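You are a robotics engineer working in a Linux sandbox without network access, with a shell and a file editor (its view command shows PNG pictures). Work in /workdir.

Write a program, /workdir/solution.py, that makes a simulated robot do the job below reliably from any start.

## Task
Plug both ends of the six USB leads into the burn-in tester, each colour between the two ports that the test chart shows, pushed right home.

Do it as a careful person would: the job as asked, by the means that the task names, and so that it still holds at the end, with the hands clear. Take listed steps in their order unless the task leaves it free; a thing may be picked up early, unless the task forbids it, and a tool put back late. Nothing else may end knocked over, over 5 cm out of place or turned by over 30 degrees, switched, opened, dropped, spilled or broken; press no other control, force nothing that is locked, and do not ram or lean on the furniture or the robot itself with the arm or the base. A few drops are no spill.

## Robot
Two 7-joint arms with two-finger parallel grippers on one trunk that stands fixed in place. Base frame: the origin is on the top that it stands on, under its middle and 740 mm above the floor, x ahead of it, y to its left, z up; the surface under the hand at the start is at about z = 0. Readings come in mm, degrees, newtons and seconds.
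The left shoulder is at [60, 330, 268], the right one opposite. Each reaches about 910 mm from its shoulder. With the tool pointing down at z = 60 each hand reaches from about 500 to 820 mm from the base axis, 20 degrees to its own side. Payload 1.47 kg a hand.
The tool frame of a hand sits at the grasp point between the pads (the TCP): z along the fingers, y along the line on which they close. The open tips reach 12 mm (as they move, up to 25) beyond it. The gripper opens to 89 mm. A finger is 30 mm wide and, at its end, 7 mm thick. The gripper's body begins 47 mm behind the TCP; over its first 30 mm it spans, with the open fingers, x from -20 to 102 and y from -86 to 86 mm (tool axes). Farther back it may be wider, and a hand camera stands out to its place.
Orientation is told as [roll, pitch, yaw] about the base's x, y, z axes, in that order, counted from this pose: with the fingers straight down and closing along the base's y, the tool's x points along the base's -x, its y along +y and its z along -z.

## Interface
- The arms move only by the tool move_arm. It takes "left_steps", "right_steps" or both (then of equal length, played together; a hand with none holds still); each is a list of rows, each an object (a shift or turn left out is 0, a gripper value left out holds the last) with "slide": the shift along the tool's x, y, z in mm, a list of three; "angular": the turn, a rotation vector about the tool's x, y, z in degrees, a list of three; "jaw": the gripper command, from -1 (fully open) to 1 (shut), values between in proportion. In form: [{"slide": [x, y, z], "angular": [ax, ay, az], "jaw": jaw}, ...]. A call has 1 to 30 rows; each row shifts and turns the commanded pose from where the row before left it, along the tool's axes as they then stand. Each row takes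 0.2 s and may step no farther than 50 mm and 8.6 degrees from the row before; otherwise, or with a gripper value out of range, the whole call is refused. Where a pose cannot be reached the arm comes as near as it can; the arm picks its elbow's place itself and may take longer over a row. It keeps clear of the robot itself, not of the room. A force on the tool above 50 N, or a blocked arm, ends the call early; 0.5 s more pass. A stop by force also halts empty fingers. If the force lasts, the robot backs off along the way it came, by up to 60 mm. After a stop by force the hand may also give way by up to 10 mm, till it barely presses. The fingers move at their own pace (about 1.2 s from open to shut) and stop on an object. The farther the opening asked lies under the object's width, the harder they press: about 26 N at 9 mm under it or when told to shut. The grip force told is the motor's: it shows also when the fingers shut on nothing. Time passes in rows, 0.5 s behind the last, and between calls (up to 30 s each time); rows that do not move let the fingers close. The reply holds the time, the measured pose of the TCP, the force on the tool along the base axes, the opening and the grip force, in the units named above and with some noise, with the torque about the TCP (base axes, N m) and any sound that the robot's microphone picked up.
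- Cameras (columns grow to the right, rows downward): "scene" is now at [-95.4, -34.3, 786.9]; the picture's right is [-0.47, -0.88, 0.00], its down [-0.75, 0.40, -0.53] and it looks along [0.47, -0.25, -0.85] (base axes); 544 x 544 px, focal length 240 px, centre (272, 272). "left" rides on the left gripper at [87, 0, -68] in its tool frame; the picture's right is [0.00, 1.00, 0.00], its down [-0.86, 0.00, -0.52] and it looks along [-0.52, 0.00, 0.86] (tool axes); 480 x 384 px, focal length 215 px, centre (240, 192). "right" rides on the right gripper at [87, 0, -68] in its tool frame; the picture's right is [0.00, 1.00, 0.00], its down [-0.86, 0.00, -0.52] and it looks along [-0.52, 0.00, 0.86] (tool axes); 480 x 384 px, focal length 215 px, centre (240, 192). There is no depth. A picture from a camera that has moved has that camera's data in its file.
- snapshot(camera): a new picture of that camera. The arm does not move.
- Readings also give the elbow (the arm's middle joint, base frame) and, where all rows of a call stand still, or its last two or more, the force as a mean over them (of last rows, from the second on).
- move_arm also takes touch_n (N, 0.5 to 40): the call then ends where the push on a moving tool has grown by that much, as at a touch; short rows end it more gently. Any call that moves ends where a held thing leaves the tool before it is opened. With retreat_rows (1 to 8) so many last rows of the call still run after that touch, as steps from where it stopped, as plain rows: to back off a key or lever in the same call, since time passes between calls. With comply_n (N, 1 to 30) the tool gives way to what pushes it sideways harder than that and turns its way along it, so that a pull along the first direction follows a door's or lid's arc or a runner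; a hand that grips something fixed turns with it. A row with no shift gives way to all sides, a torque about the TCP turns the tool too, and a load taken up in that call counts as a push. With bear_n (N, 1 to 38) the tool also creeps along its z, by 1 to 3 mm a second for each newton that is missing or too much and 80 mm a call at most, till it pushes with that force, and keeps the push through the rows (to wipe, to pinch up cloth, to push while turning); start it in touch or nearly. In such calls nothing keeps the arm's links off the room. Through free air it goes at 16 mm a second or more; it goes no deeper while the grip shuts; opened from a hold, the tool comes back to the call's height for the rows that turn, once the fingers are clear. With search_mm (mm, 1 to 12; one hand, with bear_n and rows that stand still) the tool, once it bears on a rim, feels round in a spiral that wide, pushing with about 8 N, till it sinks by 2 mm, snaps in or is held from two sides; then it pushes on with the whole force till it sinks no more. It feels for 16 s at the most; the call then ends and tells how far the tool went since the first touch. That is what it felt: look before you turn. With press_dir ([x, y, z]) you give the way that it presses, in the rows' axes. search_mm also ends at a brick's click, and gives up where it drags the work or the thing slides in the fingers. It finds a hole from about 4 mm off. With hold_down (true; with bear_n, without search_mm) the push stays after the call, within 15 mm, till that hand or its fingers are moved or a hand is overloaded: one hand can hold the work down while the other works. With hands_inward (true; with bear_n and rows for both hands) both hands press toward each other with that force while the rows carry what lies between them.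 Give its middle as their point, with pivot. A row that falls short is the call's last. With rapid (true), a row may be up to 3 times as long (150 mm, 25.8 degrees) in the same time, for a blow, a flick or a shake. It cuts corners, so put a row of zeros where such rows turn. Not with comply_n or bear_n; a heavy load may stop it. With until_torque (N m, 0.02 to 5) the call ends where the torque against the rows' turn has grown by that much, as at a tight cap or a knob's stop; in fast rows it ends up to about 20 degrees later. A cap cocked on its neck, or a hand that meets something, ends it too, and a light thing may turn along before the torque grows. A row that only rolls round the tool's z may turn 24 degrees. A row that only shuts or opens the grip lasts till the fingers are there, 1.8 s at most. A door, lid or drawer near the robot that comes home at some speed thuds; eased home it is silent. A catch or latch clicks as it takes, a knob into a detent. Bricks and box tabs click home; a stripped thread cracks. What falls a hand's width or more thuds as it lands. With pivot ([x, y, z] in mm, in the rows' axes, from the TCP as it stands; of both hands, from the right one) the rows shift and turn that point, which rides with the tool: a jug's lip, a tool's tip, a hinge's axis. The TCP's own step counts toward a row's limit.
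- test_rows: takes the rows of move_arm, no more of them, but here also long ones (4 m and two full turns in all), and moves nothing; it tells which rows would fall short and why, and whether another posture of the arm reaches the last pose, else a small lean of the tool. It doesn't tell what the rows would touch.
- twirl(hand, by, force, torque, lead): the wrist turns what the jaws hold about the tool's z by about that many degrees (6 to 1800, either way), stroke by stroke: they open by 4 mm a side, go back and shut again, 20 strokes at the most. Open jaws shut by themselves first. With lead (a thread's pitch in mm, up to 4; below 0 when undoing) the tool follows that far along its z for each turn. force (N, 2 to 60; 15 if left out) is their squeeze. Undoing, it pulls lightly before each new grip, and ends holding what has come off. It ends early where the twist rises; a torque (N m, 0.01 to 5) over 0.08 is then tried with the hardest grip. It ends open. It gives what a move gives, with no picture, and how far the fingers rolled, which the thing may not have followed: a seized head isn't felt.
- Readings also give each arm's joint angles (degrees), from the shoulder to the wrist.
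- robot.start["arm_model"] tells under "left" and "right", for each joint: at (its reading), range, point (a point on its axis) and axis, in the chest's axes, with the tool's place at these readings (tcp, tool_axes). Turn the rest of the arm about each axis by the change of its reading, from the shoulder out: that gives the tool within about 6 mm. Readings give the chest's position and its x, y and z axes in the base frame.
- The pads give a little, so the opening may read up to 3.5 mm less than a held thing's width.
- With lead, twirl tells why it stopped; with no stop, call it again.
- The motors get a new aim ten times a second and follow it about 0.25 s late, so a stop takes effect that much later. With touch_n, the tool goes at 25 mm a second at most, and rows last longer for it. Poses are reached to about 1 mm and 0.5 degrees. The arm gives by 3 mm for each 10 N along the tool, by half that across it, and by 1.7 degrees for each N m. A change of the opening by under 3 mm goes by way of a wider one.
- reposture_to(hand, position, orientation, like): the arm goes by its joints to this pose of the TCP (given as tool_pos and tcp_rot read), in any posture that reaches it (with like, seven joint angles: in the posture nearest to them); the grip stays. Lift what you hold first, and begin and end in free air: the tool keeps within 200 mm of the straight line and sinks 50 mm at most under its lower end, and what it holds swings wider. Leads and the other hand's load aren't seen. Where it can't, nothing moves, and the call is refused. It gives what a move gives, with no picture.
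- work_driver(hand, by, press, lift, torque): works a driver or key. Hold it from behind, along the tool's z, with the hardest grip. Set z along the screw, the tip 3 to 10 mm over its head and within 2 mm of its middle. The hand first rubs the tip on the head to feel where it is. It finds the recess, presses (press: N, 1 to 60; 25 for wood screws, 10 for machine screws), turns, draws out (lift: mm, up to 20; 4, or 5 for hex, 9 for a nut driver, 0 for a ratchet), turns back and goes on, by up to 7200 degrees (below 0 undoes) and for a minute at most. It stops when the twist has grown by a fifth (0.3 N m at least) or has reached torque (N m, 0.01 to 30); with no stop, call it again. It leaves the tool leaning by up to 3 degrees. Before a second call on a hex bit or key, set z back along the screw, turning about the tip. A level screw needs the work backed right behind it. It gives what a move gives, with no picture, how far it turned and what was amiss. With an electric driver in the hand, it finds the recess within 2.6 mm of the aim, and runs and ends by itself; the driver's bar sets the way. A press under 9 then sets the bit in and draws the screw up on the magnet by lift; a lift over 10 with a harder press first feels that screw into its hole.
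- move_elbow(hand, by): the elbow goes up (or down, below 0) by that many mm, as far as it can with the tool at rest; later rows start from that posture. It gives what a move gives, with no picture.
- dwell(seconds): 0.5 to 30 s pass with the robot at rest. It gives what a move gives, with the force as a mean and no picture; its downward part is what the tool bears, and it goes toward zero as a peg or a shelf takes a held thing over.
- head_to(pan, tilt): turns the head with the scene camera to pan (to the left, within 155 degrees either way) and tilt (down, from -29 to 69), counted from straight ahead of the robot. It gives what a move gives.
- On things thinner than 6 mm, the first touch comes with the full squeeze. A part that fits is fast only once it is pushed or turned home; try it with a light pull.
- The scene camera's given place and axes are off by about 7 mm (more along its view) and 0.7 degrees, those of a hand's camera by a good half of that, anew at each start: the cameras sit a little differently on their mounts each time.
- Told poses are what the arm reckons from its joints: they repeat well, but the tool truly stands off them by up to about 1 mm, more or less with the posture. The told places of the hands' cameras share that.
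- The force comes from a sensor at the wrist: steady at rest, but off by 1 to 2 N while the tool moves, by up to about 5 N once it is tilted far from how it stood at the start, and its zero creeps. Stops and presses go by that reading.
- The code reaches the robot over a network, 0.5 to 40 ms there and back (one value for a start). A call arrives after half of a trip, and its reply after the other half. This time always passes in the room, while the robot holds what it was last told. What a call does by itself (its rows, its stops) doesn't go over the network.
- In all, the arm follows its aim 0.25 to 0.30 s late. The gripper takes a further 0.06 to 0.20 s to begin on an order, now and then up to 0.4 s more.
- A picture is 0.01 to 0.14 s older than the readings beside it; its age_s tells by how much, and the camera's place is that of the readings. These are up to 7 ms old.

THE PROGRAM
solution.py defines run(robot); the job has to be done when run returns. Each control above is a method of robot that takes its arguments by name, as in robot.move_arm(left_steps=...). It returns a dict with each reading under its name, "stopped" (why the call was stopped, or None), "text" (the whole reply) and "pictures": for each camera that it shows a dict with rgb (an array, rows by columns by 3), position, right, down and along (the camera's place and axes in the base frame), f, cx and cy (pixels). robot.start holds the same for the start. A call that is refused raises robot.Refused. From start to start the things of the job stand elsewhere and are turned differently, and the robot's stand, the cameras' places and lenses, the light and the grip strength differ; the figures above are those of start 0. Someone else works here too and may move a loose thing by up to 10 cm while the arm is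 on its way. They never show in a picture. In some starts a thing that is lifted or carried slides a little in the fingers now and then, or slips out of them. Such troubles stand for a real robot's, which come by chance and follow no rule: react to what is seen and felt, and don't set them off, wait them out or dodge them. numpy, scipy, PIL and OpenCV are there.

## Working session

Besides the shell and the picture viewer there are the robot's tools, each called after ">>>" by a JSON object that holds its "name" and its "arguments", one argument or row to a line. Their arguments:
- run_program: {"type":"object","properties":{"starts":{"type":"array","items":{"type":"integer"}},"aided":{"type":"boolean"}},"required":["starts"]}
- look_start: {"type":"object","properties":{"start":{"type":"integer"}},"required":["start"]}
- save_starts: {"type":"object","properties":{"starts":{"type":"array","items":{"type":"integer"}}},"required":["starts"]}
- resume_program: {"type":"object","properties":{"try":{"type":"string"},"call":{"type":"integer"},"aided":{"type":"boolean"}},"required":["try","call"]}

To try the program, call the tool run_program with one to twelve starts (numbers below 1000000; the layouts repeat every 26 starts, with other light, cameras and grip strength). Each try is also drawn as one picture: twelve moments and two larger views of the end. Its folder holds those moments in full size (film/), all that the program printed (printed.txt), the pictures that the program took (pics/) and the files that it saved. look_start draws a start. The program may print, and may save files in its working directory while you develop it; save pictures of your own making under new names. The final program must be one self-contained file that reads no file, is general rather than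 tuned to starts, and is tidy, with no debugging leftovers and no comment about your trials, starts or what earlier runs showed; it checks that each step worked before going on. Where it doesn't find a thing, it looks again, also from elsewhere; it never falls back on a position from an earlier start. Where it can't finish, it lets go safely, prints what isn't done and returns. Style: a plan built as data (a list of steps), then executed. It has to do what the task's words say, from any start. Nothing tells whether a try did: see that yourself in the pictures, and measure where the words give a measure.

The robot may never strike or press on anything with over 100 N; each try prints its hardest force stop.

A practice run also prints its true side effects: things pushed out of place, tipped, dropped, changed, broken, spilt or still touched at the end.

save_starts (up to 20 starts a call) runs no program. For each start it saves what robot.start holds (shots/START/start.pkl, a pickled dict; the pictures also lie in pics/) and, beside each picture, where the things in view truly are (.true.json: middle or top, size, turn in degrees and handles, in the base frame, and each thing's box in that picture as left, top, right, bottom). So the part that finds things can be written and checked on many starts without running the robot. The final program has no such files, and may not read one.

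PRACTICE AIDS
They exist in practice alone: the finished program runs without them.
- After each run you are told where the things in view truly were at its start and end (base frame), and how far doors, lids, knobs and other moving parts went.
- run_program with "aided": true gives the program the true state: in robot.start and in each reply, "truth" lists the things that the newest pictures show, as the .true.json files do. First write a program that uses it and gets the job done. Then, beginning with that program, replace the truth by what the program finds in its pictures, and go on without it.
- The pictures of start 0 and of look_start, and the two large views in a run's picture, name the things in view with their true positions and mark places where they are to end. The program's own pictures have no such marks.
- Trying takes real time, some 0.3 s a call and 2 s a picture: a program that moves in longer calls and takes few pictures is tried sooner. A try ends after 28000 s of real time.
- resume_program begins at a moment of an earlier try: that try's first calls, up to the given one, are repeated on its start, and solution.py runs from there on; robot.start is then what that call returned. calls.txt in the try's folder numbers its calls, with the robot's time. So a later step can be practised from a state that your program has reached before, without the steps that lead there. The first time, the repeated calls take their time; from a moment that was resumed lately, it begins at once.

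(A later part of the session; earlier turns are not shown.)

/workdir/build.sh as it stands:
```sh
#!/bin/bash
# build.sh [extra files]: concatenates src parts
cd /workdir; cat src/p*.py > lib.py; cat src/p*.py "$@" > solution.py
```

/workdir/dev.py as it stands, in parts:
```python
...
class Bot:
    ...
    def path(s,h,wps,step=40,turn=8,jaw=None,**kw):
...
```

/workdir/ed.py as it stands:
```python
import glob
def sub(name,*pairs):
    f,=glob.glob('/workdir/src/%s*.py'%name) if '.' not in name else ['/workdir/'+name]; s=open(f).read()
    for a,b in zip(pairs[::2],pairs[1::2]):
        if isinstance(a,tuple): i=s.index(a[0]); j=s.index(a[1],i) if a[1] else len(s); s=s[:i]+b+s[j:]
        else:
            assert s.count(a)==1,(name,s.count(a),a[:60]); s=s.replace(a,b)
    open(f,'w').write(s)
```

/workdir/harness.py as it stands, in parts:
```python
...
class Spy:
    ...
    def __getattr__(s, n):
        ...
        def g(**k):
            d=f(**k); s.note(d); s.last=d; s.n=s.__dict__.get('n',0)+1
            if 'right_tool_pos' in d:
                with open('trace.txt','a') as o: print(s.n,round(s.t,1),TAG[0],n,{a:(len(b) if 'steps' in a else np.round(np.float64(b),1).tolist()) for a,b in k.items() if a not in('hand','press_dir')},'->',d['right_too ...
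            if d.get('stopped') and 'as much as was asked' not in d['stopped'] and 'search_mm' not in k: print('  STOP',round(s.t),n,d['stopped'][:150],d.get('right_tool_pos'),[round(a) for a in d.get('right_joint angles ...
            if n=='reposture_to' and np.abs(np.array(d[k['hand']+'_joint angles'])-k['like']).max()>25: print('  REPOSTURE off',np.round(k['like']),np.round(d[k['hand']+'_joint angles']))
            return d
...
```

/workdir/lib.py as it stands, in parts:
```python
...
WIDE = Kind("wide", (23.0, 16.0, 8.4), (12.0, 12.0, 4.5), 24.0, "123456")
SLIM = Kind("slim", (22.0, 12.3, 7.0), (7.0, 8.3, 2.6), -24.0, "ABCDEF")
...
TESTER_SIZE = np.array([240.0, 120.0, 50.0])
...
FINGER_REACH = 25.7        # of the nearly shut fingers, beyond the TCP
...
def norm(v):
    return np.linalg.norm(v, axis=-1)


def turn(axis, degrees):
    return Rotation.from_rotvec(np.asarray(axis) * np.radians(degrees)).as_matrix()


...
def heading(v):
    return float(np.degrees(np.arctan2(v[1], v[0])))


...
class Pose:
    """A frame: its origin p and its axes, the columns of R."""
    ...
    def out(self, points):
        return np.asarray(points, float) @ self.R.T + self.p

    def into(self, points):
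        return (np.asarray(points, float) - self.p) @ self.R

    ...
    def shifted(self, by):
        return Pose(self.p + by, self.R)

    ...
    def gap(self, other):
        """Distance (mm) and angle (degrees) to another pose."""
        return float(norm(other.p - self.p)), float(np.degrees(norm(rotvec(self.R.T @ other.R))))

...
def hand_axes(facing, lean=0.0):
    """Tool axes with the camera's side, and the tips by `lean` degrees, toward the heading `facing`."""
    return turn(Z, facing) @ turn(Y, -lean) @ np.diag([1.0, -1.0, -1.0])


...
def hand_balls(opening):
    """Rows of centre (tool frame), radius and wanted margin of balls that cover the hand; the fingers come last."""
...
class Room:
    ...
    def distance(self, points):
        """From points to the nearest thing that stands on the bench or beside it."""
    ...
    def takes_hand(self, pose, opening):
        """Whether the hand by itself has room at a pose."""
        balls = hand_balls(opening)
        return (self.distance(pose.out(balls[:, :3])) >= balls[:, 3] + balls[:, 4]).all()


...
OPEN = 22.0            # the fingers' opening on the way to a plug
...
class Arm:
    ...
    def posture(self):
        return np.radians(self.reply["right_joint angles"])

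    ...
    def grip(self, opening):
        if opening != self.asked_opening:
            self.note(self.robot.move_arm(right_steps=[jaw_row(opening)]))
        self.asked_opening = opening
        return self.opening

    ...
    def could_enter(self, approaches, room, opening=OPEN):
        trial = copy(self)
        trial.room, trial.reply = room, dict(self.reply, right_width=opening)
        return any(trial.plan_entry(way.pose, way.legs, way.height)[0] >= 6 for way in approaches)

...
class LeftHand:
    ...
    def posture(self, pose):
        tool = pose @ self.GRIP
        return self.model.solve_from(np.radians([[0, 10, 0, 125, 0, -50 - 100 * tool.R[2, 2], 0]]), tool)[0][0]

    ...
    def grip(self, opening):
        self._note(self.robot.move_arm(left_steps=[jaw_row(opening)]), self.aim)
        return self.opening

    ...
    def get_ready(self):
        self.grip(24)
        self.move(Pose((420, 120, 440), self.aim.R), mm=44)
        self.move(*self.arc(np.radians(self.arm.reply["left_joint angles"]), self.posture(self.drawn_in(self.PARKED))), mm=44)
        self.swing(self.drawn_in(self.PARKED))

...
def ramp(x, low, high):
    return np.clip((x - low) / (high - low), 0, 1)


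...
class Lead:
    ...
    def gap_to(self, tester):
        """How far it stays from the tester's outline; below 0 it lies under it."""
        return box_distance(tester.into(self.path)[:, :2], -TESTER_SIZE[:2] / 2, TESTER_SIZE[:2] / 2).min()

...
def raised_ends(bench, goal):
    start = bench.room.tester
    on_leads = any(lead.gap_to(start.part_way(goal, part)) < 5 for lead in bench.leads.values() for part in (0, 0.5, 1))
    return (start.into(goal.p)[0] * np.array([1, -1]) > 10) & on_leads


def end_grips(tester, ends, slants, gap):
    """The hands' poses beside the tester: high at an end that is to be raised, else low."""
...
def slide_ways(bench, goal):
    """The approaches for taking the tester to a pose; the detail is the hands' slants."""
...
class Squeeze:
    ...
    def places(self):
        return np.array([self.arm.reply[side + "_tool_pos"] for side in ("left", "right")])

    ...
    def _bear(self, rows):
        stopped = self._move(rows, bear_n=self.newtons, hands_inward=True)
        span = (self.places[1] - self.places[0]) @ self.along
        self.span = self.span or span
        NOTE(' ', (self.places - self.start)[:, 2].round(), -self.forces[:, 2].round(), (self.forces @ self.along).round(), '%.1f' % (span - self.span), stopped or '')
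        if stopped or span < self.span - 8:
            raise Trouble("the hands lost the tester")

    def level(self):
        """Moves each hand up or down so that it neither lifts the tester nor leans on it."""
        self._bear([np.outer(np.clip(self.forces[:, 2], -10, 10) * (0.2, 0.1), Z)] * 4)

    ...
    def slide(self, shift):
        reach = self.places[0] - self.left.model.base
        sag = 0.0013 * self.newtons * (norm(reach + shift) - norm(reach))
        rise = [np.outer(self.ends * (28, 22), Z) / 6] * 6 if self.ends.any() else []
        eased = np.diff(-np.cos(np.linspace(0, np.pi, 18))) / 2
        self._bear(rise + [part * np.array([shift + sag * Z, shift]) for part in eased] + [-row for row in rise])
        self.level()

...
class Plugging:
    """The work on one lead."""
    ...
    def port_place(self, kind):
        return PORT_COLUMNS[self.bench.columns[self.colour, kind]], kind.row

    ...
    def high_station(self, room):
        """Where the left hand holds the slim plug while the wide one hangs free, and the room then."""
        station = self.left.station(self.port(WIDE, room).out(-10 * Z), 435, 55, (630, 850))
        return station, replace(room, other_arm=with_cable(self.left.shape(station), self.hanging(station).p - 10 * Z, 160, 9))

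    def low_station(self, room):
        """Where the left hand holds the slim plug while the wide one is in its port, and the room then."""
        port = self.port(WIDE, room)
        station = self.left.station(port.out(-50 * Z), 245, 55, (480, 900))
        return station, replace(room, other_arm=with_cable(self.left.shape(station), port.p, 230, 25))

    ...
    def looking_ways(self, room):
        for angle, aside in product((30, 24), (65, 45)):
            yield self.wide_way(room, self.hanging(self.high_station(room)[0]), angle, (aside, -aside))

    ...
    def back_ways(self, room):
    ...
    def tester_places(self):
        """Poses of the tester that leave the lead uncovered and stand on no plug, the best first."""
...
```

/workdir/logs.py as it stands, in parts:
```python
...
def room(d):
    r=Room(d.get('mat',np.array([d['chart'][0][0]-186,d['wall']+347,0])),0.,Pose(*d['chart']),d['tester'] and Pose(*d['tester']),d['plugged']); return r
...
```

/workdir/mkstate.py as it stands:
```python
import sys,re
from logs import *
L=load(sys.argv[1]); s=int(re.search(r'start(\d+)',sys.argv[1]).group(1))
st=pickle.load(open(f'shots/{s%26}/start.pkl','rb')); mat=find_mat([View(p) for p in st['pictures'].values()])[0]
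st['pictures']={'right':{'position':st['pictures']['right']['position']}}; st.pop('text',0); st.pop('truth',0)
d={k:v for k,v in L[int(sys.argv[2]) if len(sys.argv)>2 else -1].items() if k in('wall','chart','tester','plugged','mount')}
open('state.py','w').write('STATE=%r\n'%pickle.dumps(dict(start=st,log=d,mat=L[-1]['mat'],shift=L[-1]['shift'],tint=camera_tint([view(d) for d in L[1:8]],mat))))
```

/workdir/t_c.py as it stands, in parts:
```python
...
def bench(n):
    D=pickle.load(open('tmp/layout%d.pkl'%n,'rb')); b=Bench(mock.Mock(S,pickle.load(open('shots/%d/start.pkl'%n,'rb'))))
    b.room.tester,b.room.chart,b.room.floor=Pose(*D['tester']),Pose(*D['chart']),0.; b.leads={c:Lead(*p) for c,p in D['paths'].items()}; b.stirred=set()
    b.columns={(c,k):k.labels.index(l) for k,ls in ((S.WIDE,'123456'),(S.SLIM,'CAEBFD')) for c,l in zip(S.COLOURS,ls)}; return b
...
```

>>> {"name": "run_program", "arguments": {
  "starts": [107,117,115],
  "aided": true
}}

```text
start 107: the program ran to its end; ended at 1138 s after 682 calls; force stops 0; side effects: none; picture: runs/034_start107/film.png
truly, at the start (base frame, mm): red usb lead middle [374.0, -229.0, 2.0]; red wide plug middle [510.0, -271.0, 5.0], turned -105.0 degrees; red slim plug middle [241.0, -194.0, 4.0], turned -98.0 degrees; yellow usb lead middle [330.0, -510.0, 2.0]; yellow wide plug middle [458.0, -574.0, 4.0], turned -117.0 degrees; yellow slim plug middle [206.0, -447.0, 4.0], turned -117.0 degrees; green usb lead middle [263.0, -88.0, 2.0]; green wide plug middle [405.0, -100.0, 4.0], turned -95.0 degrees; green slim plug middle [124.0, -76.0, 4.0], turned -95.0 degrees; blue usb lead middle [511.0, -612.0, 2.0]; blue wide plug middle [653.0, -605.0, 4.0], turned -87.0 degrees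; blue slim plug middle [372.0, -620.0, 4.0], turned -87.0 degrees; white usb lead middle [301.0, -225.0, 4.0]; white wide plug middle [443.0, -215.0, 4.0], turned -85.0 degrees; white slim plug middle [162.0, -231.0, 4.0], turned -88.0 degrees; black usb lead middle [388.0, -490.0, 3.0]
truly, at the end (base frame, mm): red usb lead middle [426.0, -319.0, 128.0]; red wide plug middle [430.0, -275.0, 57.0], turned -93.0 degrees; red slim plug middle [378.0, -349.0, 58.0], turned -92.0 degrees; yellow usb lead middle [426.0, -294.0, 130.0]; yellow wide plug middle [428.0, -313.0, 57.0], turned -93.0 degrees; yellow slim plug middle [382.0, -273.0, 58.0], turned -94.0 degrees; green usb lead middle [413.0, -390.0, 132.0]; green wide plug middle [426.0, -351.0, 57.0], turned -92.0 degrees; green slim plug middle [374.0, -425.0, 58.0], turned -91.0 degrees; blue usb lead middle [421.0, -343.0, 127.0]; blue wide plug middle [425.0, -389.0, 57.0], turned -93.0 degrees; blue slim plug middle [380.0, -311.0, 58.0], turned -94.0 degrees; white usb lead middle [411.0, -437.0, 132.0]; white wide plug middle [423.0, -427.0, 57.0], turned -92.0 degrees; white slim plug middle [372.0, -463.0, 58.0], turned -91.0 degrees; black usb lead middle [399.0, -426.0, 134.0]

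start 117: the program ran to its end; ended at 1896 s after 1069 calls; force stops 3, the hardest at 55 N; side effects: none; picture: runs/034_start117/film.png
truly, at the start (base frame, mm): red usb lead middle [314.0, -233.0, 2.0]; red wide plug middle [454.0, -203.0, 4.0], turned -78.0 degrees; red slim plug middle [178.0, -262.0, 4.0], turned -78.0 degrees; yellow usb lead middle [287.0, -485.0, 3.0]; yellow wide plug middle [427.0, -504.0, 4.0], turned -94.0 degrees; green usb lead middle [270.0, -15.0, 2.0]; green wide plug middle [410.0, -41.0, 4.0], turned -101.0 degrees; green slim plug middle [133.0, 11.0, 4.0], turned -101.0 degrees; blue usb lead middle [435.0, -559.0, 2.0]; blue wide plug middle [577.0, -548.0, 4.0], turned -86.0 degrees; blue slim plug middle [296.0, -570.0, 4.0], turned -86.0 degrees; white usb lead middle [384.0, -62.0, 2.0]; white wide plug middle [518.0, -13.0, 4.0], turned -70.0 degrees; black usb lead middle [316.0, -495.0, 2.0]; black wide plug middle [453.0, -456.0, 4.0], turned -81.0 degrees; small round bulb middle [465.0, 49.0, 44.0], turned -90.0 degrees
truly, at the end (base frame, mm): red usb lead middle [357.0, -244.0, 128.0]; red wide plug middle [361.0, -195.0, 57.0], turned -87.0 degrees; red slim plug middle [314.0, -272.0, 58.0], turned -87.0 degrees; yellow usb lead middle [433.0, -347.0, 27.0]; yellow wide plug middle [435.0, -272.0, 4.0], turned -126.0 degrees; yellow slim plug middle [368.0, -300.0, 55.0], turned -127.0 degrees; green usb lead middle [377.0, -328.0, 84.0]; green wide plug middle [376.0, -277.0, 55.0], turned -70.0 degrees; green slim plug middle [316.0, -348.0, 58.0], turned -87.0 degrees; blue usb lead middle [362.0, -321.0, 95.0]; white usb lead middle [349.0, -370.0, 135.0]; white wide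 plug middle [364.0, -348.0, 58.0], turned -88.0 degrees; white slim plug middle [316.0, -387.0, 58.0], turned -87.0 degrees; black usb lead middle [355.0, -357.0, 98.0]; black wide plug middle [364.0, -378.0, 60.0], turned -91.0 degrees; black slim plug middle [315.0, -310.0, 58.0], turned -92.0 degrees
  STOP 818 move_arm stopped in row 29 (left hand): the force on the tool passed its limit at 50 N (the readings are from after the stop); the commanded pose is now the me [374.3, -456.5, 52.2] [-16, 5, -4, 142, -5, 48, -29] [-0.6, 0.1, 0.5]
red lead: get the tester out of the way: the hands lost the tester 482
  STOP 920 move_arm stopped in row 27 (left hand): the force on the tool passed its limit at 55 N (the readings are from after the stop); the commanded pose is now the me [385.1, -475.6, 49.2] [-44, 9, 22, 139, -10, 48, -22] [0.1, -3.5, 0.6]
red lead: get the tester out of the way: the hands lost the tester 539
red lead: get the tester out of the way: the left arm fell short of its way (out of reach) 595
  STOP 1126 move_arm stopped in row 29 (left hand): the force on the tool passed its limit at 50 N (the readings are from after the stop); the commanded pose is now the me [384.2, -450.3, 56.7] [-35, 6, 16, 140, -6, 50, -19] [-0.3, -0.5, 0.1]
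red lead: get the tester out of the way: the hands lost the tester 654
check the ports: a yellow plug is not in its port 859
yellow lead: unplug it: the fingers missed the wide plug 871
yellow lead: unplug it: the fingers missed the wide plug 885
yellow lead: unplug it: the fingers missed the wide plug 899
yellow lead: unplug it: the fingers missed the wide plug 913
yellow lead: unplug it: the fingers missed the wide plug 927
yellow lead: unplug it: the fingers missed the wide plug 941
yellow lead: unplug it: the fingers missed the wide plug 955
yellow lead: unplug it: the fingers missed the wide plug 969
yellow lead: unplug it: the fingers missed the wide plug 983
yellow lead: unplug it: the fingers missed the wide plug 997
yellow lead: unplug it: the fingers missed the wide plug 1011
yellow lead: unplug it: the fingers missed the wide plug 1025
yellow lead: unplug it: the fingers missed the wide plug 1039
yellow lead: unplug it: the fingers missed the wide plug 1053
yellow lead: unplug it: the fingers missed the wide plug 1067
Not done: the yellow lead is not plugged in at both ends.

start 115: the program ran to its end; ended at 1094 s after 665 calls; force stops 0; side effects: none; picture: runs/034_start115/film.png
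truly, at the start (base frame, mm): red usb lead middle [384.0, -83.0, 2.0]; red wide plug middle [527.0, -83.0, 4.0], turned -90.0 degrees; red slim plug middle [245.0, -83.0, 4.0], turned -89.0 degrees; yellow usb lead middle [437.0, -478.0, 2.0]; yellow wide plug middle [580.0, -478.0, 4.0], turned -90.0 degrees; yellow slim plug middle [298.0, -478.0, 4.0], turned -90.0 degrees; green usb lead middle [398.0, 34.0, 2.0]; green wide plug middle [541.0, 34.0, 4.0], turned -90.0 degrees; green slim plug middle [259.0, 33.0, 4.0], turned -90.0 degrees; blue usb lead middle [343.0, -505.0, 2.0]; blue wide plug middle [485.0, -509.0, 4.0], turned -92.0 degrees; white usb lead middle [263.0, -113.0, 4.0]; white wide plug middle [359.0, -18.0, 4.0], turned -30.0 degrees; white slim plug middle [133.0, -150.0, 4.0], turned -90.0 degrees; black usb lead middle [389.0, -421.0, 2.0]; black wide plug middle [531.0, -405.0, 4.0], turned -84.0 degrees
truly, at the end (base frame, mm): red usb lead middle [443.0, -194.0, 127.0]; red wide plug middle [460.0, -161.0, 57.0], turned 67.0 degrees; red slim plug middle [387.0, -213.0, 58.0], turned -113.0 degrees; yellow usb lead middle [449.0, -173.0, 132.0]; yellow wide plug middle [446.0, -197.0, 57.0], turned -113.0 degrees; yellow slim plug middle [416.0, -143.0, 58.0], turned -113.0 degrees; green usb lead middle [409.0, -268.0, 130.0]; green wide plug middle [431.0, -232.0, 57.0], turned -113.0 degrees; green slim plug middle [358.0, -284.0, 58.0], turned -113.0 degrees; blue usb lead middle [429.0, -221.0, 128.0]; blue wide plug middle [417.0, -267.0, 57.0], turned -113.0 degrees; blue slim plug middle [401.0, -178.0, 58.0], turned -113.0 degrees; white usb lead middle [391.0, -328.0, 126.0]; white wide plug middle [402.0, -302.0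, 57.0], turned -111.0 degrees; white slim plug middle [343.0, -318.0, 58.0], turned -112.0 degrees; black usb lead middle [406.0, -283.0, 94.0]
```

```bash
cd /workdir; cat tmp/mock.txt; grep -vE " (held|take|hang) " runs/034_start117/notes.txt | cut -c1-140 | sed 's/np.float64//g'
```

```text
0 [cpu 29 t 781 gap 13] blu whi gre yel:drag(i11,tilt0,40,60) yel black lead: get the tester out of the way: there is no place for the tester 306
red:TILT(-18,-105)27/4/-15 red put:TILT(18,105)27/4/-15 Not done: the black lead is not plugged in at both ends.
1 [cpu 26 t 709 gap 13] red:drag(i20,tilt0,20,40) red bla whi yel gre blu:drag(i20,tilt6,0,100) blu
2 [cpu 42 t 992 gap 13] bla:drag(i0,tilt25,60,60) bla whi red:SLIDE(-8,-29)27/20/-15 red lead: take the hanging wide plug: the arm has no room for it 293
yel:drag(i5,tilt25,120,-20) yel:drag(i1,tilt0,40,-20) yel blu:drag(i8,tilt6,80,20) blu gre put:SLIDE(8,29)27/20/-15 Not done: the red lead is not plugged in at both ends.
3 [cpu 21 t 906 gap 13] whi blu gre yel bla red:TILT(-16,-45)27/20/-30 red put:SLIDE(16,45)27/20/-30
4 [cpu 58 t 1086 gap 13] black lead: get the tester out of the way: there is no place for the tester 60
whi:TILT(60,15)27/20/-15 whi:drag(i35,tilt0,200,20) whi yel blu green lead: bring the slim plug within reach: the arm has no room for it 410
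red:TILT(1,-120)27/4/-15 red:drag(i11,tilt0,-80,-140) red put:TILT(-61,105)27/4/-15 Not done: the green lead is not plugged in at both ends.
Not done: the black lead is not plugged in at both ends.
5 [cpu 30 t 829 gap 13] whi:drag(i8,tilt6,80,40) whi yel bla gre blu red:TILT(28,-101)27/4/-15 red put:SLIDE(-28,101)27/4/-15
6 [cpu 55 t 876 gap 13] red bla whi:drag(i14,tilt0,140,-20) whi yel gre:drag(i1,tilt0,160,-40) gre blu:drag(i56,tilt6,80,180) blu
7 [cpu 45 t 798 gap 8] yel:drag(i20,tilt0,60,-20) yel bla:drag(i8,tilt0,40,20) bla blu gre whi red
8 [cpu 37 t 845 gap 13] red whi yel:drag(i1,tilt0,80,40) yel blu gre bla:TILT(-35,105)27/20/-15 black lead: bring the slim plug within reach: the arm has no room for it 474
put:TILT(35,-105)27/20/-15 Not done: the black lead is not plugged in at both ends.
9 [cpu 60 t 768 gap 13] bla:drag(i5,tilt25,100,-20) bla whi yel:drag(i50,tilt0,100,160) yel:drag(i1,tilt0,40,-20) yel gre blu:drag(i5,tilt25,160,0) blu red lead: get the tester out of the way: there is no place for the tester 485
Not done: the red lead is not plugged in at both ends.
10 [cpu 39 t 813 gap 13] bla yel:drag(i29,tilt0,120,40) yel blu:drag(i1,tilt7,60,40) blu gre red whi:drag(i17,tilt0,20,80) whi
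11 [cpu 40 t 832 gap 13] bla whi:drag(i1,tilt7,80,0) whi red yel blu:drag(i1,tilt0,60,60) blu:drag(i1,tilt0,60,-20) blu gre
12 [cpu 32 t 888 gap 9] red:TILT(-11,-28)27/20/-15 red whi yel:drag(i0,tilt25,120,-80) yel blu:drag(i0,tilt25,140,-40) blu bla:TILT(21,56)27/20/-15 bla gre put:SLIDE(-11,-28)27/20/-15
13 [cpu 23 t 850 gap 13] yel bla whi gre blu red:TILT(38,-103)27/20/-30 red put:SLIDE(-38,102)27/20/-30
14 [cpu 32 t 800 gap 13] whi yel gre blu:drag(i14,tilt6,80,80) blu black lead: get the tester out of the way: there is no place for the tester 309
red:TILT(-30,-89)27/4/-15 red put:TILT(30,89)27/4/-15 Not done: the black lead is not plugged in at both ends.
15 [cpu 74 t 1298 gap 13] bla:drag(i23,tilt0,80,-120) bla yel blu gre red:TILT(-1,-134)27/4/-15 red:drag(i17,tilt0,120,140) red whi:SLIDE(27,30)27/4/-15 whi:drag(i0,tilt25,60,60) whi put:SLIDE(-26,104)27/4/-15
16 [cpu 36 t 827 gap 13] red whi yel:drag(i8,tilt0,60,0) yel gre blu bla:TILT(-21,87)27/20/-15 bla put:SLIDE(21,-87)27/20/-15
18 [cpu 41 t 986 gap 13] yel:drag(i11,tilt25,100,-100) yel red:drag(i14,tilt6,40,80) red whi blu:drag(i1,tilt0,80,20) blu gre bla:TILT(-22,118)27/20/-15 bla put:SLIDE(22,-118)27/20/-15
19 [cpu 38 t 1136 gap 13] blu gre whi:drag(i1,tilt0,80,80) whi yel bla:TILT(-12,105)27/20/-15 bla red:TILT(-5,-195)27/4/-15 red:drag(i8,tilt0,100,80) red put:SLIDE(17,90)27/4/-15
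20 [cpu 25 t 904 gap 13] yel whi:drag(i1,tilt0,60,-100) whi bla gre blu red:TILT(-43,-134)42/4/-15 red put:SLIDE(43,134)42/4/-15
21 [cpu 31 t 760 gap 13] red bla:drag(i14,tilt0,40,-80) bla yel whi gre blu:drag(i1,tilt7,0,80) blu
22 [cpu 37 t 967 gap 13] yel bla red:drag(i14,tilt0,140,20) red whi gre:drag(i8,tilt0,40,-60) gre blu:drag(i8,tilt6,0,80) blu
23 [cpu 26 t 737 gap 13] red yel bla:drag(i1,tilt0,120,0) bla whi blu gre:drag(i1,tilt0,0,-80) gre
24 [cpu 40 t 848 gap 13] red bla:drag(i17,tilt25,120,40) bla yel:drag(i20,tilt0,120,20) yel whi gre blu:drag(i17,tilt0,100,80) blu
25 [cpu 45 t 981 gap 13] bla:drag(i14,tilt0,80,-60) bla red:drag(i8,tilt0,80,40) red whi yel blu gre:drag(i0,tilt25,80,60) gre
yellow lying 0.66 0.37 [0.5 0.5 1.6] t90 [0. 0. 1.]
yellow wide 3.6 11.6 ['snap'] [-0.2  0.9]
yellow slim -1.4 6.4 ['snap'] [ 0.1 -2.2]
black lying 0.68 0.42 [ 1.1 -0.1  2. ] t90 [0. 0. 1.]
black wide 1.2 12.5 ['snap'] [-1.1 -1.6]
black slim -0.4 5.3 ['snap'] [ 0.1 -0.7]
white lying 0.63 0.31 [-0.3  0.2  2.2] t90 [0. 0. 1.]
white wide 0.7 11.9 ['snap'] [-0.3 -1.6]
white slim -0.0 6.5 ['snap'] [ 0.6 -3.5]
green lying 0.69 0.32 [-0.7  0.1  1.9] t90 [0. 0. 1.]
green wide 1.6 12.5 ['snap'] [-0.4  1.2]
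green slim -0.4 6.6 ['snap'] [0.3 0.5]
blue lying 0.67 0.39 [-0.1  0.7  1.9] t90 [-0. -0.  1.]
blue wide 3.7 12.1 ['snap'] [-0.4  0.6]
blue slim -2.5 4.3 ['snap'] [ 0.1 -1.5]
slide [  26. -117.   -1.] [ True False] (27, 4, -15)
  [-1.  2.] [1. 6.] [-21.  22.] 0.0 
  [-0.  2.] [-2. -1.] [-23.  23.] -0.0 
  [18. 12.] [-2.  2.] [-8. -7.] -157.4 stopped in row 29 (left hand): the force on the tool passed its limit at 50 N (the readings are from 
slide [ 28. -89.  -0.] [ True False] (27, 4, -15)
  [1. 2.] [0. 5.] [-21.  24.] 0.0 
  [1. 2.] [0. 0.] [-21.  25.] 0.0 
  [33.  8.] [-4.  0.] [-6. -1.] -105.2 stopped in row 27 (left hand): the force on the tool passed its limit at 55 N (the readings are from 
slide [  5. -75.  -0.] [ True False] (27, 4, -15)
  [-0.  1.] [2. 3.] [-22.  24.] 0.0 
  [-0.  1.] [-2.  2.] [-25.  24.] -0.0 
  [18. 14.] [-27.   3.] [-14.  -3.] -187.7 
slide [ 21. -75.  -0.] [ True False] (27, 4, -15)
  [0. 1.] [-1.  7.] [-23.  25.] 0.0 
  [0. 1.] [ 1. -0.] [-22.  26.] -0.0 
  [19. 14.] [-3.  4.] [-6. -3.] -162.2 stopped in row 29 (left hand): the force on the tool passed its limit at 50 N (the readings are from 
slide [  7. -90.  -1.] [ True False] (27, 4, -15)
  [-0.  0.] [-1.  6.] [-24.  24.] 0.0 
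  [0. 0.] [-1.  2.] [-27.  26.] -0.2 
  [ 2. -0.] [-3.  2.] [-40.  20.] -0.0 
  [ 2. -0.] [ 2. -1.] [-34.  17.] 0.1 
slid [-3.3  3.1 -0.4] 1
red lying 0.7 0.38 [0.5 0.  2.4] t90 [-0.  0.  1.]
refused it found no way there; nothing moved [  86.  -29.  -48.  126.  112.  -31. -108.] [ 54. -23. -24. 132.  81.  15. -83.] [ 542. -204.  
refused it found no way there; nothing moved [  71.  -26.  -37.  128.  103.   -8. -102.] [ 46. -21. -18. 133.  76.  26. -80.] [ 560. -146.  
red wide 3.8 11.0 ['snap'] [-0.4  0.7]
red slim -0.2 5.7 ['snap'] [ 0.7 -1.9]
slide [-35. 113.   1.] [False False] (27, 4, -15)
  [1. 1.] [-1.  6.] [-24.  28.] 0.0 
  [1. 0.] [-2.  1.] [-26.  27.] -0.0 
  [2. 1.] [-5.  5.] [-14.  29.] 1.2 
  [2. 1.] [-2. -2.] [-19.  33.] 1.1 
slid [ 0.6  6.8 -1.2] 2
empty [((-95.0), (-24.0)), ((19.0), (24.0)), ((-95.0), (-24.0)), ((-19
```

View /workdir/runs/034_start117/film.png

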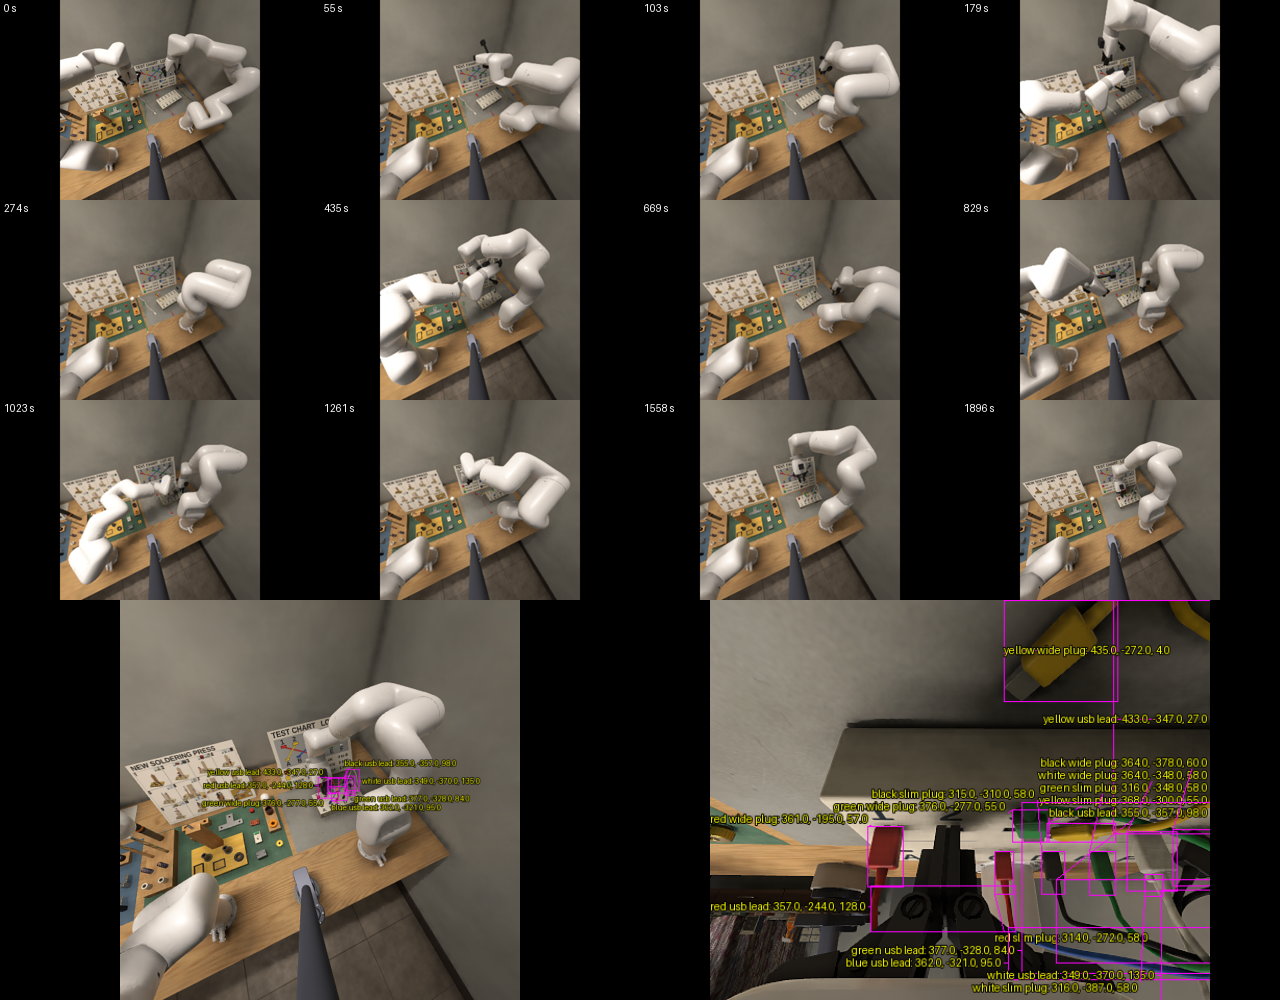

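```bash
cd /workdir && export OMP_NUM_THREADS=1 OPENBLAS_NUM_THREADS=1 && cat > e1.py <<'E'
from ed import sub
sub('p8a', ('    """The hands\' poses beside', '    left = tester @'), '''    """The hands' poses beside the tester. A hand that raises an end stays below the top even if it slips."""
    (left_tilt, right_tilt, lean), half = slants, TESTER_SIZE[0] / 2 + gap
    depths = np.where(ends, 27, (34, 36 + lean / 4))
    rib = 5 * (right_tilt < 17)
''',
'self.arm, self.left, self.ends, self.newtons = bench.arm, bench.left, ends, 26', 'self.arm, self.left, self.ends, self.newtons = bench.arm, bench.left, ends, 30 if ends.any() else 26',
('    def slide(self, shift)', '    def let_go'), '''    def slide(self, shift):
        """The trailing hand has grip enough to raise its end only while it pushes, so it pushes first and last."""
        reach = self.places[0] - self.left.model.base
        sag = 0.0013 * self.newtons * (norm(reach + shift) - norm(reach))
        rows, slow = np.arange(31), min(0.5, 14 / norm(shift))
        done = slow * np.interp(rows, (0, 3, 8, 25, 30), (0, 0.45, 0.75, 0.85, 1)) + (1 - slow) * (1 - np.cos(np.pi * ramp(rows, 8, 26))) / 2
        up = np.interp(rows, (3, 8, 25, 30), (0, 1, 1, 0))
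        self._bear([part * np.array([shift + sag * Z, shift]) + rise * np.outer(self.ends * (28, 20), Z) for part, rise in np.diff([done, up]).T])
        self.level()

''')
E
python e1.py && ./build.sh harness.py && cat > t_pl.py <<'E'
from t_c import *
n,c=int(sys.argv[1]),sys.argv[2]
b=bench(n); b.left.get_ready(); b.arm.grip(OPEN); w=Plugging(b,c); T=b.room.tester
for o in list(b.leads):
    if o!=c and b.leads[o].gap_to(T)>-2: del b.leads[o]; b.room.plugged+=[Plugging(b,o).port_place(k) for k in (WIDE,SLIM)]
print(n,c,'mat',b.mat[:2],'T',T.p[:2],round(heading(T.R[:,0])),{o:T.into(l.path[[0,34,-1]])[:,:2].round().tolist() for o,l in b.leads.items()})
P=w.tester_places(); al=range(-240,241,30); print('    ',''.join('%5d'%a for a in al))
for ahead in range(105,-46,-30):
    s=''
    for a in al:
        p=T.shifted(a*T.R[:,0]+ahead*X); r=replace(b.room,tester=p)
        if b.leads[c].gap_to(p)<5: s+='    .'; continue
        s+=' '+('-' if any(p.gap(o)[0]<1 for o in P) else 'x')+('-' if b.arm.could_enter(slide_ways(b,p),b.room,0) else 'S')+('-' if b.arm.could_enter(w.back_ways(r),w.low_station(r)[1]) else 'B')+('-' if b.arm.could_enter(w.looking_ways(r),w.high_station(r)[1]) else 'L')
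    print('%4d'%ahead,s,flush=True)
E
(python t_pl.py 0 black; python t_pl.py 9 red) > tmp/p1.txt & (python t_pl.py 14 black; python t_pl.py 4 black) > tmp/p2.txt; wait; cat tmp/p1.txt tmp/p2.txt
```

```text
0 black mat [ 381.9 -346.6] T [ 343.9 -332. ] -91 {'red': [[-57.0, -147.0], [-56.0, -12.0], [-57.0, 125.0]], 'black': [[101.0, -161.0], [58.0, -32.0], [6.0, 94.0]]}
      -240 -210 -180 -150 -120  -90  -60  -30    0   30   60   90  120  150  180  210  240
 105  xS-- xS-- xS-- xS-- xS--    .    .    .    .    .    .    .    .    . xS-- xS-L xS-L
  75  xS-- xS-- xS-- xS-- xS--    .    .    .    .    .    .    .    .    . xS-- xS-L xS-L
  45  xS-- xS-- xS-- xS-- xS--    .    .    .    .    .    .    .    .    .    . -S-L xS-L
  15  xS-- xS-- xS-- -S-- xS--    .    .    .    .    .    .    .    .    .    . -S-L xSBL
 -15  xS-- xS-- xS-- -S-- -S--    .    .    .    .    .    .    .    .    .    . -SBL xSBL
 -45  xS-- xS-- xS-- -S-- ---- x---    .    .    .    .    .    .    .    .    . xSBL xSBL
9 red mat [ 336.7 -148.2] T [ 284.5 -163.1] -93 {'red': [[-28.0, -117.0], [-51.0, 17.0], [-89.0, 148.0]]}
      -240 -210 -180 -150 -120  -90  -60  -30    0   30   60   90  120  150  180  210  240
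 105  xSBL xSBL    .    .    .    .    .    .    .    .    . -S-- -S-- -S-- -S-- xS-- xS--
  75  xSBL xSBL    .    .    .    .    .    .    .    .    . -S-- -S-- -S-- -S-- xS-- xS--
  45  xSBL xSBL    .    .    .    .    .    .    .    .    . -S-- -S-- -S-- -S-- xS-- xS--
  15  xSBL xSBL    .    .    .    .    .    .    .    .    . -S-- -S-- -S-- -S-- xS-- xS--
 -15  xSBL xSBL    .    .    .    .    .    .    .    .    . xS-- -S-- -S-- -S-- xS-- xS--
 -45  xSBL xS-L xS-L    .    .    .    .    .    .    .    .    . -S-- -S-- -S-- xS-- xSB-
14 black mat [ 334.7 -341.6] T [ 351.8 -329.7] -100 {'red': [[-55.0, -164.0], [-75.0, -30.0], [-95.0, 105.0]], 'black': [[73.0, -139.0], [71.0, -2.0], [94.0, 132.0]]}
      -240 -210 -180 -150 -120  -90  -60  -30    0   30   60   90  120  150  180  210  240
 105  xS-L xS-L xS-L xS-L xS-L xS-L x--L x--L    .    .    .    .    .    .    .    . xS-L
  75  xS-L xS-L xS-L xS-L xS-L xS-L x--L    .    .    .    .    .    .    .    .    . xS-L
  45  xS-L xS-L xS-L xS-- xS-- xS-- x---    .    .    .    .    .    .    .    .    . xSBL
  15  xS-- xS-- xS-- -S-- -S-- -S-- x---    .    .    .    .    .    .    .    .    . xSBL
 -15  xS-- xS-- xS-- -S-- -S-- -S-- x---    .    .    .    .    .    .    .    . xSBL xSBL
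 -45  xS-- xS-- xS-- -S-- -S-- -S--    .    .    .    .    .    .    .    .    . -SBL xSBL
4 black mat [ 286.2 -451.2] T [ 246.4 -448.6] -90 {'red': [[-27.0, -110.0], [-56.0, 23.0], [-83.0, 156.0]], 'black': [[108.0, -98.0], [123.0, 36.0], [122.0, 174.0]]}
      -240 -210 -180 -150 -120  -90  -60  -30    0   30   60   90  120  150  180  210  240
 105  xS-- xS-- xS-- xS-- xS-- xS-- x--- x---    .    .    .    .    .    .    .    .    .
  75  xS-- xS-- xS-- xS-- xS-- xS-- x--- x---    .    .    .    .    .    .    .    .    .
  45  xS-- xS-- xS-- -S-- -S-- -S-- --B- --B-    .    .    .    .    .    .    .    .    .
  15  xS-- xS-- xS-- -S-- -S-- -SB- --B- --B-    .    .    .    .    .    .    .    .    .
 -15  xS-- xS-- xSB- -SB- -SBL --B- --BL --BL    .    .    .    .    .    .    .    .    .
 -45  xS-- xSB- xSBL x-BL x-BL x-BL x-BL x-BL    .    .    .    .    .    .    .    .    .
```

```bash
cd /workdir && export OMP_NUM_THREADS=1 OPENBLAS_NUM_THREADS=1 && cat > t_s.py <<'E'
from t_c import *
for n,a,ahead in ((9,120,15),(0,-150,15),(14,-90,15),(4,-90,45)):
    b=bench(n); b.left.get_ready(); b.arm.grip(0); T=b.room.tester; p=T.shifted(a*T.R[:,0]+ahead*X); ends=raised_ends(b,p)
    b.room.plugged=[(-57,24),(57,24),(-95,-24),(95,-24)]
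    print(n,'ends',ends)
    for tilt in (4,15,27,42):
        g=[end_grips(t,ends,(tilt,4,0),14)[0] for t in (T,p)]; B=hand_balls(0)
        print('  tilt',tilt,[np.degrees(b.left.posture(x)).round() for x in g],[(lambda d:(d.min().round(),d.argmin()))(replace(b.room,tester=None).distance((x@b.left.GRIP).out(B[:,:3]))-B[:,3]-B[:,4]) for x in g])
    for w in list(slide_ways(b,p))[:3]: print('  ',w.detail,why.why(S,b.arm,w.pose,w.legs))
E
python t_s.py | sed 's/np.float64//g; s/np.int64//g; s/array//g'
```

```text
9 ends [ True False]
  tilt 4 [([ 55.,   8.,   1., 142.,   5.,  27.,  49.]), ([ 62.,  24.,   1., 118.,   3.,  34.,  57.])] [((133.0), (3)), ((157.0), (5))]
  tilt 15 [([ 52.,   6.,   4., 148.,  32.,  16.,  23.]), ([ 56.,  21.,   6., 128.,  17.,  20.,  43.])] [((117.0), (3)), ((154.0), (5))]
  tilt 27 [([ 46.,   7.,  11., 148.,  78.,  15., -21.]), ([ 37.,  22.,  27., 133.,  45.,   6.,  13.])] [((97.0), (4)), ((149.0), (5))]
  tilt 42 [([ 28.,   8.,  20., 150., 108.,  27., -58.]), ([ -7.,  55.,  73., 136.,  58., -23., -25.])] [((74.0), (4)), ((141.0), (5))]
   (27, 20, -15) -78 room17 leg4 [ 293 -431 39 ] q[-123 -99 84 144 76 121 -92 ] | -78 room15 leg5 [ 293 -431 259 ] q[-45 -24 10 134 12 94 -38 ]
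   (27, 20, 0) -77 room17 leg4 [ 286 -431 36 ] q[-118 -85 84 157 82 108 -92 ] | -81 room15 leg5 [ 286 -431 256 ] q[-20 -39 -16 145 8 83 -30 ]
   (27, 20, -30) -71 room17 leg4 [ 299 -431 40 ] q[-126 -99 87 132 66 122 -90 ] | -74 room15 leg5 [ 299 -431 123 ] q[-113 -13 85 137 14 81 -41 ]
0 ends [False  True]
  tilt 4 [([ 60.,  35.,   0., 101.,   3.,  40.,  57.]), ([ 49.,  18.,   1., 129.,   5.,  30.,  44.])] [((103.0), (3)), ((-7.0), (5))]
  tilt 15 [([ 55.,  31.,   5., 112.,  13.,  25.,  46.]), ([ 41.,  16.,   8., 136.,  25.,  19.,  24.])] [((86.0), (3)), ((-12.0), (18))]
  tilt 27 [([ 41.,  31.,  20., 120.,  31.,  10.,  25.]), ([ 27.,  17.,  22., 138.,  61.,  14., -13.])] [((66.0), (4)), ((-22.0), (5))]
  tilt 42 [([  7.,  48.,  56., 126.,  40., -11.,  -2.]), ([  7.,  21.,  37., 137.,  95.,  20., -53.])] [((43.0), (4)), ((-37.0), (5))]
14 ends [False  True]
  tilt 4 [([58., 38.,  1., 97.,  3., 43., 46.]), ([ 50.,  29.,   1., 111.,   4.,  37.,  37.])] [((79.0), (5)), ((14.0), (3))]
  tilt 15 [([ 52.,  34.,   5., 106.,  16.,  30.,  33.]), ([ 43.,  27.,   6., 118.,  20.,  27.,  21.])] [((74.0), (5)), ((-0.0), (3))]
  tilt 27 [([ 40.,  34.,  17., 113.,  33.,  19.,  12.]), ([ 30.,  27.,  18., 122.,  42.,  21.,  -3.])] [((65.0), (4)), ((-18.0), (4))]
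  tilt 42 [([ 15.,  42.,  43., 116.,  56.,   9., -20.]), ([ 10.,  32.,  35., 123.,  68.,  20., -35.])] [((39.0), (0)), ((-40.0), (4))]
4 ends [False  True]
  tilt 4 [([73., 47.,  0., 79.,  1., 49., 73.]), ([ 66.,  35.,   0., 102.,   2.,  40.,  65.])] [((115.0), (3)), ((33.0), (3))]
  tilt 15 [([71., 41.,  2., 95.,  6., 30., 68.]), ([ 62.,  30.,   4., 113.,  10.,  23.,  57.])] [((98.0), (3)), ((17.0), (3))]
  tilt 27 [([ 64.,  39.,  10., 107.,  13.,   9.,  58.]), ([ 48.,  30.,  20., 123.,  24.,   5.,  40.])] [((78.0), (4)), ((-3.0), (3))]
  tilt 42 [([ 43.,  45.,  33., 116.,  11., -15.,  48.]), ([ 17.,  45.,  50., 130.,  20., -19.,  27.])] [((55.0), (4)), ((-20.0), (3))]
```

```bash
cd /workdir && export OMP_NUM_THREADS=1 OPENBLAS_NUM_THREADS=1 && cat > e1.py <<'E'
from ed import sub
sub('p8a', ('    (left_tilt, right_tilt, lean), half', '    return left @'), '''    *tilts, lean = slants
    depths = np.where(ends, 27, (34, 36 + lean / 4))
    halves = TESTER_SIZE[0] / 2 + gap + 5 * (np.array(tilts) < 17)    # upright, a finger touches with its thicker part
    left = tester @ Pose((-halves[0], 0, -depths[0]), turn(Y, -tilts[0]) @ hand_axes(90)) @ Pose((0, -6, -FINGER_REACH))
    right = tester @ Pose((halves[1], 0, -depths[1]), turn(Y, tilts[1]) @ hand_axes(90, lean)) @ Pose((0, 6, -FINGER_REACH))
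''', 'product((20, 4), (27, 42), (-15, 0, -30))', 'product((20, 4), (20, 27, 42, 4), (-15, 0, -30))',
'all(replace(before, tester=None).takes_hand(pose @ left.GRIP, 0) for pose in lefts)', 'before.takes_hand(lefts[0] @ left.GRIP, 0) and replace(before, tester=goal).takes_hand(lefts[1] @ left.GRIP, 0)')
E
python e1.py; ./build.sh harness.py; cat > t_s.py <<'E'
from t_c import *
for n,a,ahead in eval(sys.argv[1]):
    b=bench(n); b.left.get_ready(); b.arm.grip(0); T=b.room.tester; p=T.shifted(a*T.R[:,0]+ahead*X); ends=raised_ends(b,p)
    b.room.plugged=[(-57,24),(57,24),(-95,-24),(95,-24)]+[(95,24)]*(a>0)
    print(n,'ends',ends,b.room.wall_y)
    for w in list(slide_ways(b,p)):
        if w.detail[0] in (20,4): print('  ',w.detail,why.why(S,b.arm,w.pose,w.legs))
E
python t_s.py "[(9,105,15)]"; python t_pl.py 0 black & python t_pl.py 14 black > tmp/p2.txt; wait; cat tmp/p2.txt; sed -n 1,63p src/p5_room.py | head -30
```

```text
9 ends [ True False] -495.1585332751274
   (20, 20, -15) -63 room17 leg4 [ 293 -416 39 ] q[-119 -99 84 146 76 122 -90 ] | -64 room15 leg5 [ 293 -416 259 ] q[-46 -26 13 135 14 94 -37 ]
   (20, 20, 0) -62 room17 leg5 [ 287 -416 256 ] q[-95 -55 39 142 39 105 -68 ] | -65 room15 leg5 [ 287 -416 256 ] q[-24 -40 -10 146 11 83 -31 ]
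   (20, 20, -30) -56 room17 leg4 [ 300 -416 40 ] q[-122 -91 89 134 64 116 -85 ] | -60 other9 leg4 [ 300 -416 40 ] q[-123 -99 87 133 67 123 -88 ]
   (4, 20, -15) -63 room17 leg4 [ 293 -416 39 ] q[-117 -80 87 147 70 105 -85 ] | -63 room15 leg5 [ 293 -416 259 ] q[-47 -26 14 135 14 95 -37 ]
   (4, 20, 0) -62 room17 leg5 [ 287 -416 256 ] q[-94 -54 39 142 38 104 -68 ] | -63 room15 leg5 [ 287 -416 256 ] q[-27 -40 -8 146 12 84 -32 ]
   (4, 20, -30) -56 room17 leg4 [ 300 -416 40 ] q[-124 -61 97 137 51 92 -72 ] | -60 room15 leg5 [ 300 -416 123 ] q[-107 -14 81 138 16 81 -41 ]
   (20, 4, -15) -1 room15 leg4 [ 294 -415 42 ] q[-76 -15 60 159 18 46 -31 ] | -7 self0 leg2 [ 284 -310 42 ] q[-59 -28 67 163 40 53 -27 ]
   (20, 4, 0) -5 self0 leg1 [ 277 -310 39 ] q[ -9 -28 19 179 26 30 -12 ] | -8 room15 leg5 [ 287 -415 259 ] q[-27 -47 2 150 6 79 -24 ]
   (20, 4, -30) 1 room23 leg1 [ 290 -310 43 ] q[-91 -31 94 149 36 69 -28 ] | -2 room15 leg5 [ 300 -415 98 ] q[-99 -24 81 143 17 73 -33 ]
   (4, 4, -15) -2 room15 leg4 [ 294 -415 42 ] q[-76 -15 59 159 17 46 -31 ] | -10 self0 leg2 [ 284 -310 42 ] q[-61 -30 69 162 42 55 -29 ]
   (4, 4, 0) -5 self0 leg1 [ 277 -310 39 ] q[-10 -28 20 179 27 30 -13 ] | -7 room15 leg5 [ 287 -415 259 ] q[-28 -47 3 150 6 79 -24 ]
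   (4, 4, -30) -2 room15 leg5 [ 300 -415 98 ] q[-98 -24 81 143 17 72 -33 ] | -6 other7 leg4 [ 300 -415 43 ] q[-115 -31 100 145 27 66 -39 ]
0 black mat [ 381.9 -346.6] T [ 343.9 -332. ] -91 {'red': [[-57.0, -147.0], [-56.0, -12.0], [-57.0, 125.0]], 'black': [[101.0, -161.0], [58.0, -32.0], [6.0, 94.0]]}
      -240 -210 -180 -150 -120  -90  -60  -30    0   30   60   90  120  150  180  210  240
 105  xS-- xS-- xS-- xS-- xS--    .    .    .    .    .    .    .    .    . xS-- xS-L xS-L
  75  xS-- xS-- xS-- xS-- xS--    .    .    .    .    .    .    .    .    . xS-- xS-L xS-L
  45  xS-- xS-- xS-- xS-- x---    .    .    .    .    .    .    .    .    .    . -S-L xS-L
  15  xS-- xS-- xS-- -S-- x---    .    .    .    .    .    .    .    .    .    . -S-L xSBL
 -15  xS-- xS-- xS-- -S-- ----    .    .    .    .    .    .    .    .    .    . -SBL xSBL
 -45  xS-- xS-- xS-- ---- ---- x---    .    .    .    .    .    .    .    .    . xSBL xSBL
14 black mat [ 334.7 -341.6] T [ 351.8 -329.7] -100 {'red': [[-55.0, -164.0], [-75.0, -30.0], [-95.0, 105.0]], 'black': [[73.0, -139.0], [71.0, -2.0], [94.0, 132.0]]}
      -240 -210 -180 -150 -120  -90  -60  -30    0   30   60   90  120  150  180  210  240
 105  xS-L xS-L xS-L xS-L xS-L x--L x--L x--L    .    .    .    .    .    .    .    . xS-L
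  75  xS-L xS-L xS-L xS-L xS-L x--L x--L    .    .    .    .    .    .    .    .    . xS-L
  45  xS-L xS-L xS-L xS-- xS-- x--- x---    .    .    .    .    .    .    .    .    . xSBL
  15  xS-- xS-- xS-- -S-- -S-- ---- x---    .    .    .    .    .    .    .    .    . xSBL
 -15  xS-- xS-- xS-- -S-- -S-- ---- x---    .    .    .    .    .    .    .    . xSBL xSBL
 -45  xS-- xS-- xS-- -S-- -S-- ----    .    .    .    .    .    .    .    .    . -SBL xSBL
def find_mat(views):
    """The middle of the grey work mat, from the edges that it and the green mat make with the wooden bench."""
    step, (depth, width) = 3.0, MAT_SIZE / 2
    xs, ys = np.arange(-150, 900, step), np.arange(-1100, 900, step)
    x, y, _ = np.moveaxis(grid(np.arange(-210, 210.1, step), np.arange(-600, 600.1, step)), -1, 0)
    wood = (y > -width - 54) & ~((np.abs(x) < depth) & ((np.abs(y) < width) | (y > width + 22)))
    pattern, scores = np.gradient(cv2.GaussianBlur(wood.astype(np.float32), (0, 0), 1.5)), 0
    for view in views:
        rgb = view.sample(grid(xs, ys)) + 10
        shown = cv2.erode(view.sample(grid(xs, ys), view.free), np.ones((7, 7)))
        warmth = cv2.GaussianBlur(np.log(rgb[..., 0] / rgb[..., 2]), (0, 0), 1)
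        for slope, wanted in zip(np.gradient(warmth), pattern):
            scores = scores + cv2.matchTemplate(np.clip(slope, -0.15, 0.15) * shown, wanted, cv2.TM_CCORR)
    score, (column, row) = peak(scores)
    return np.array([xs[0] + 210 + column * step, ys[0] + 600 + row * step, 0.0]), score


CHART_COLUMNS = (np.arange(6) - 2.5) * 61.0
CHART_ROWS = {WIDE: (244.0, 221.5), SLIM: (134.0, 155.0)}    # heights of a row's labels and of its coloured blocks


def chart_pose(foot, angle=0.0):
    return Pose(foot, turn(Z, angle - 90) @ turn(X, 90 - CHART_LEAN))


def find_chart(view, near):
    """The chart's pose, from its two rows of labels, and how well they match (0 to 1)."""
    ink = np.zeros((640, 1440), np.uint8)
    for kind, (height, _) in CHART_ROWS.items():
        for u, label in zip(CHART_COLUMNS, kind.labels):
```

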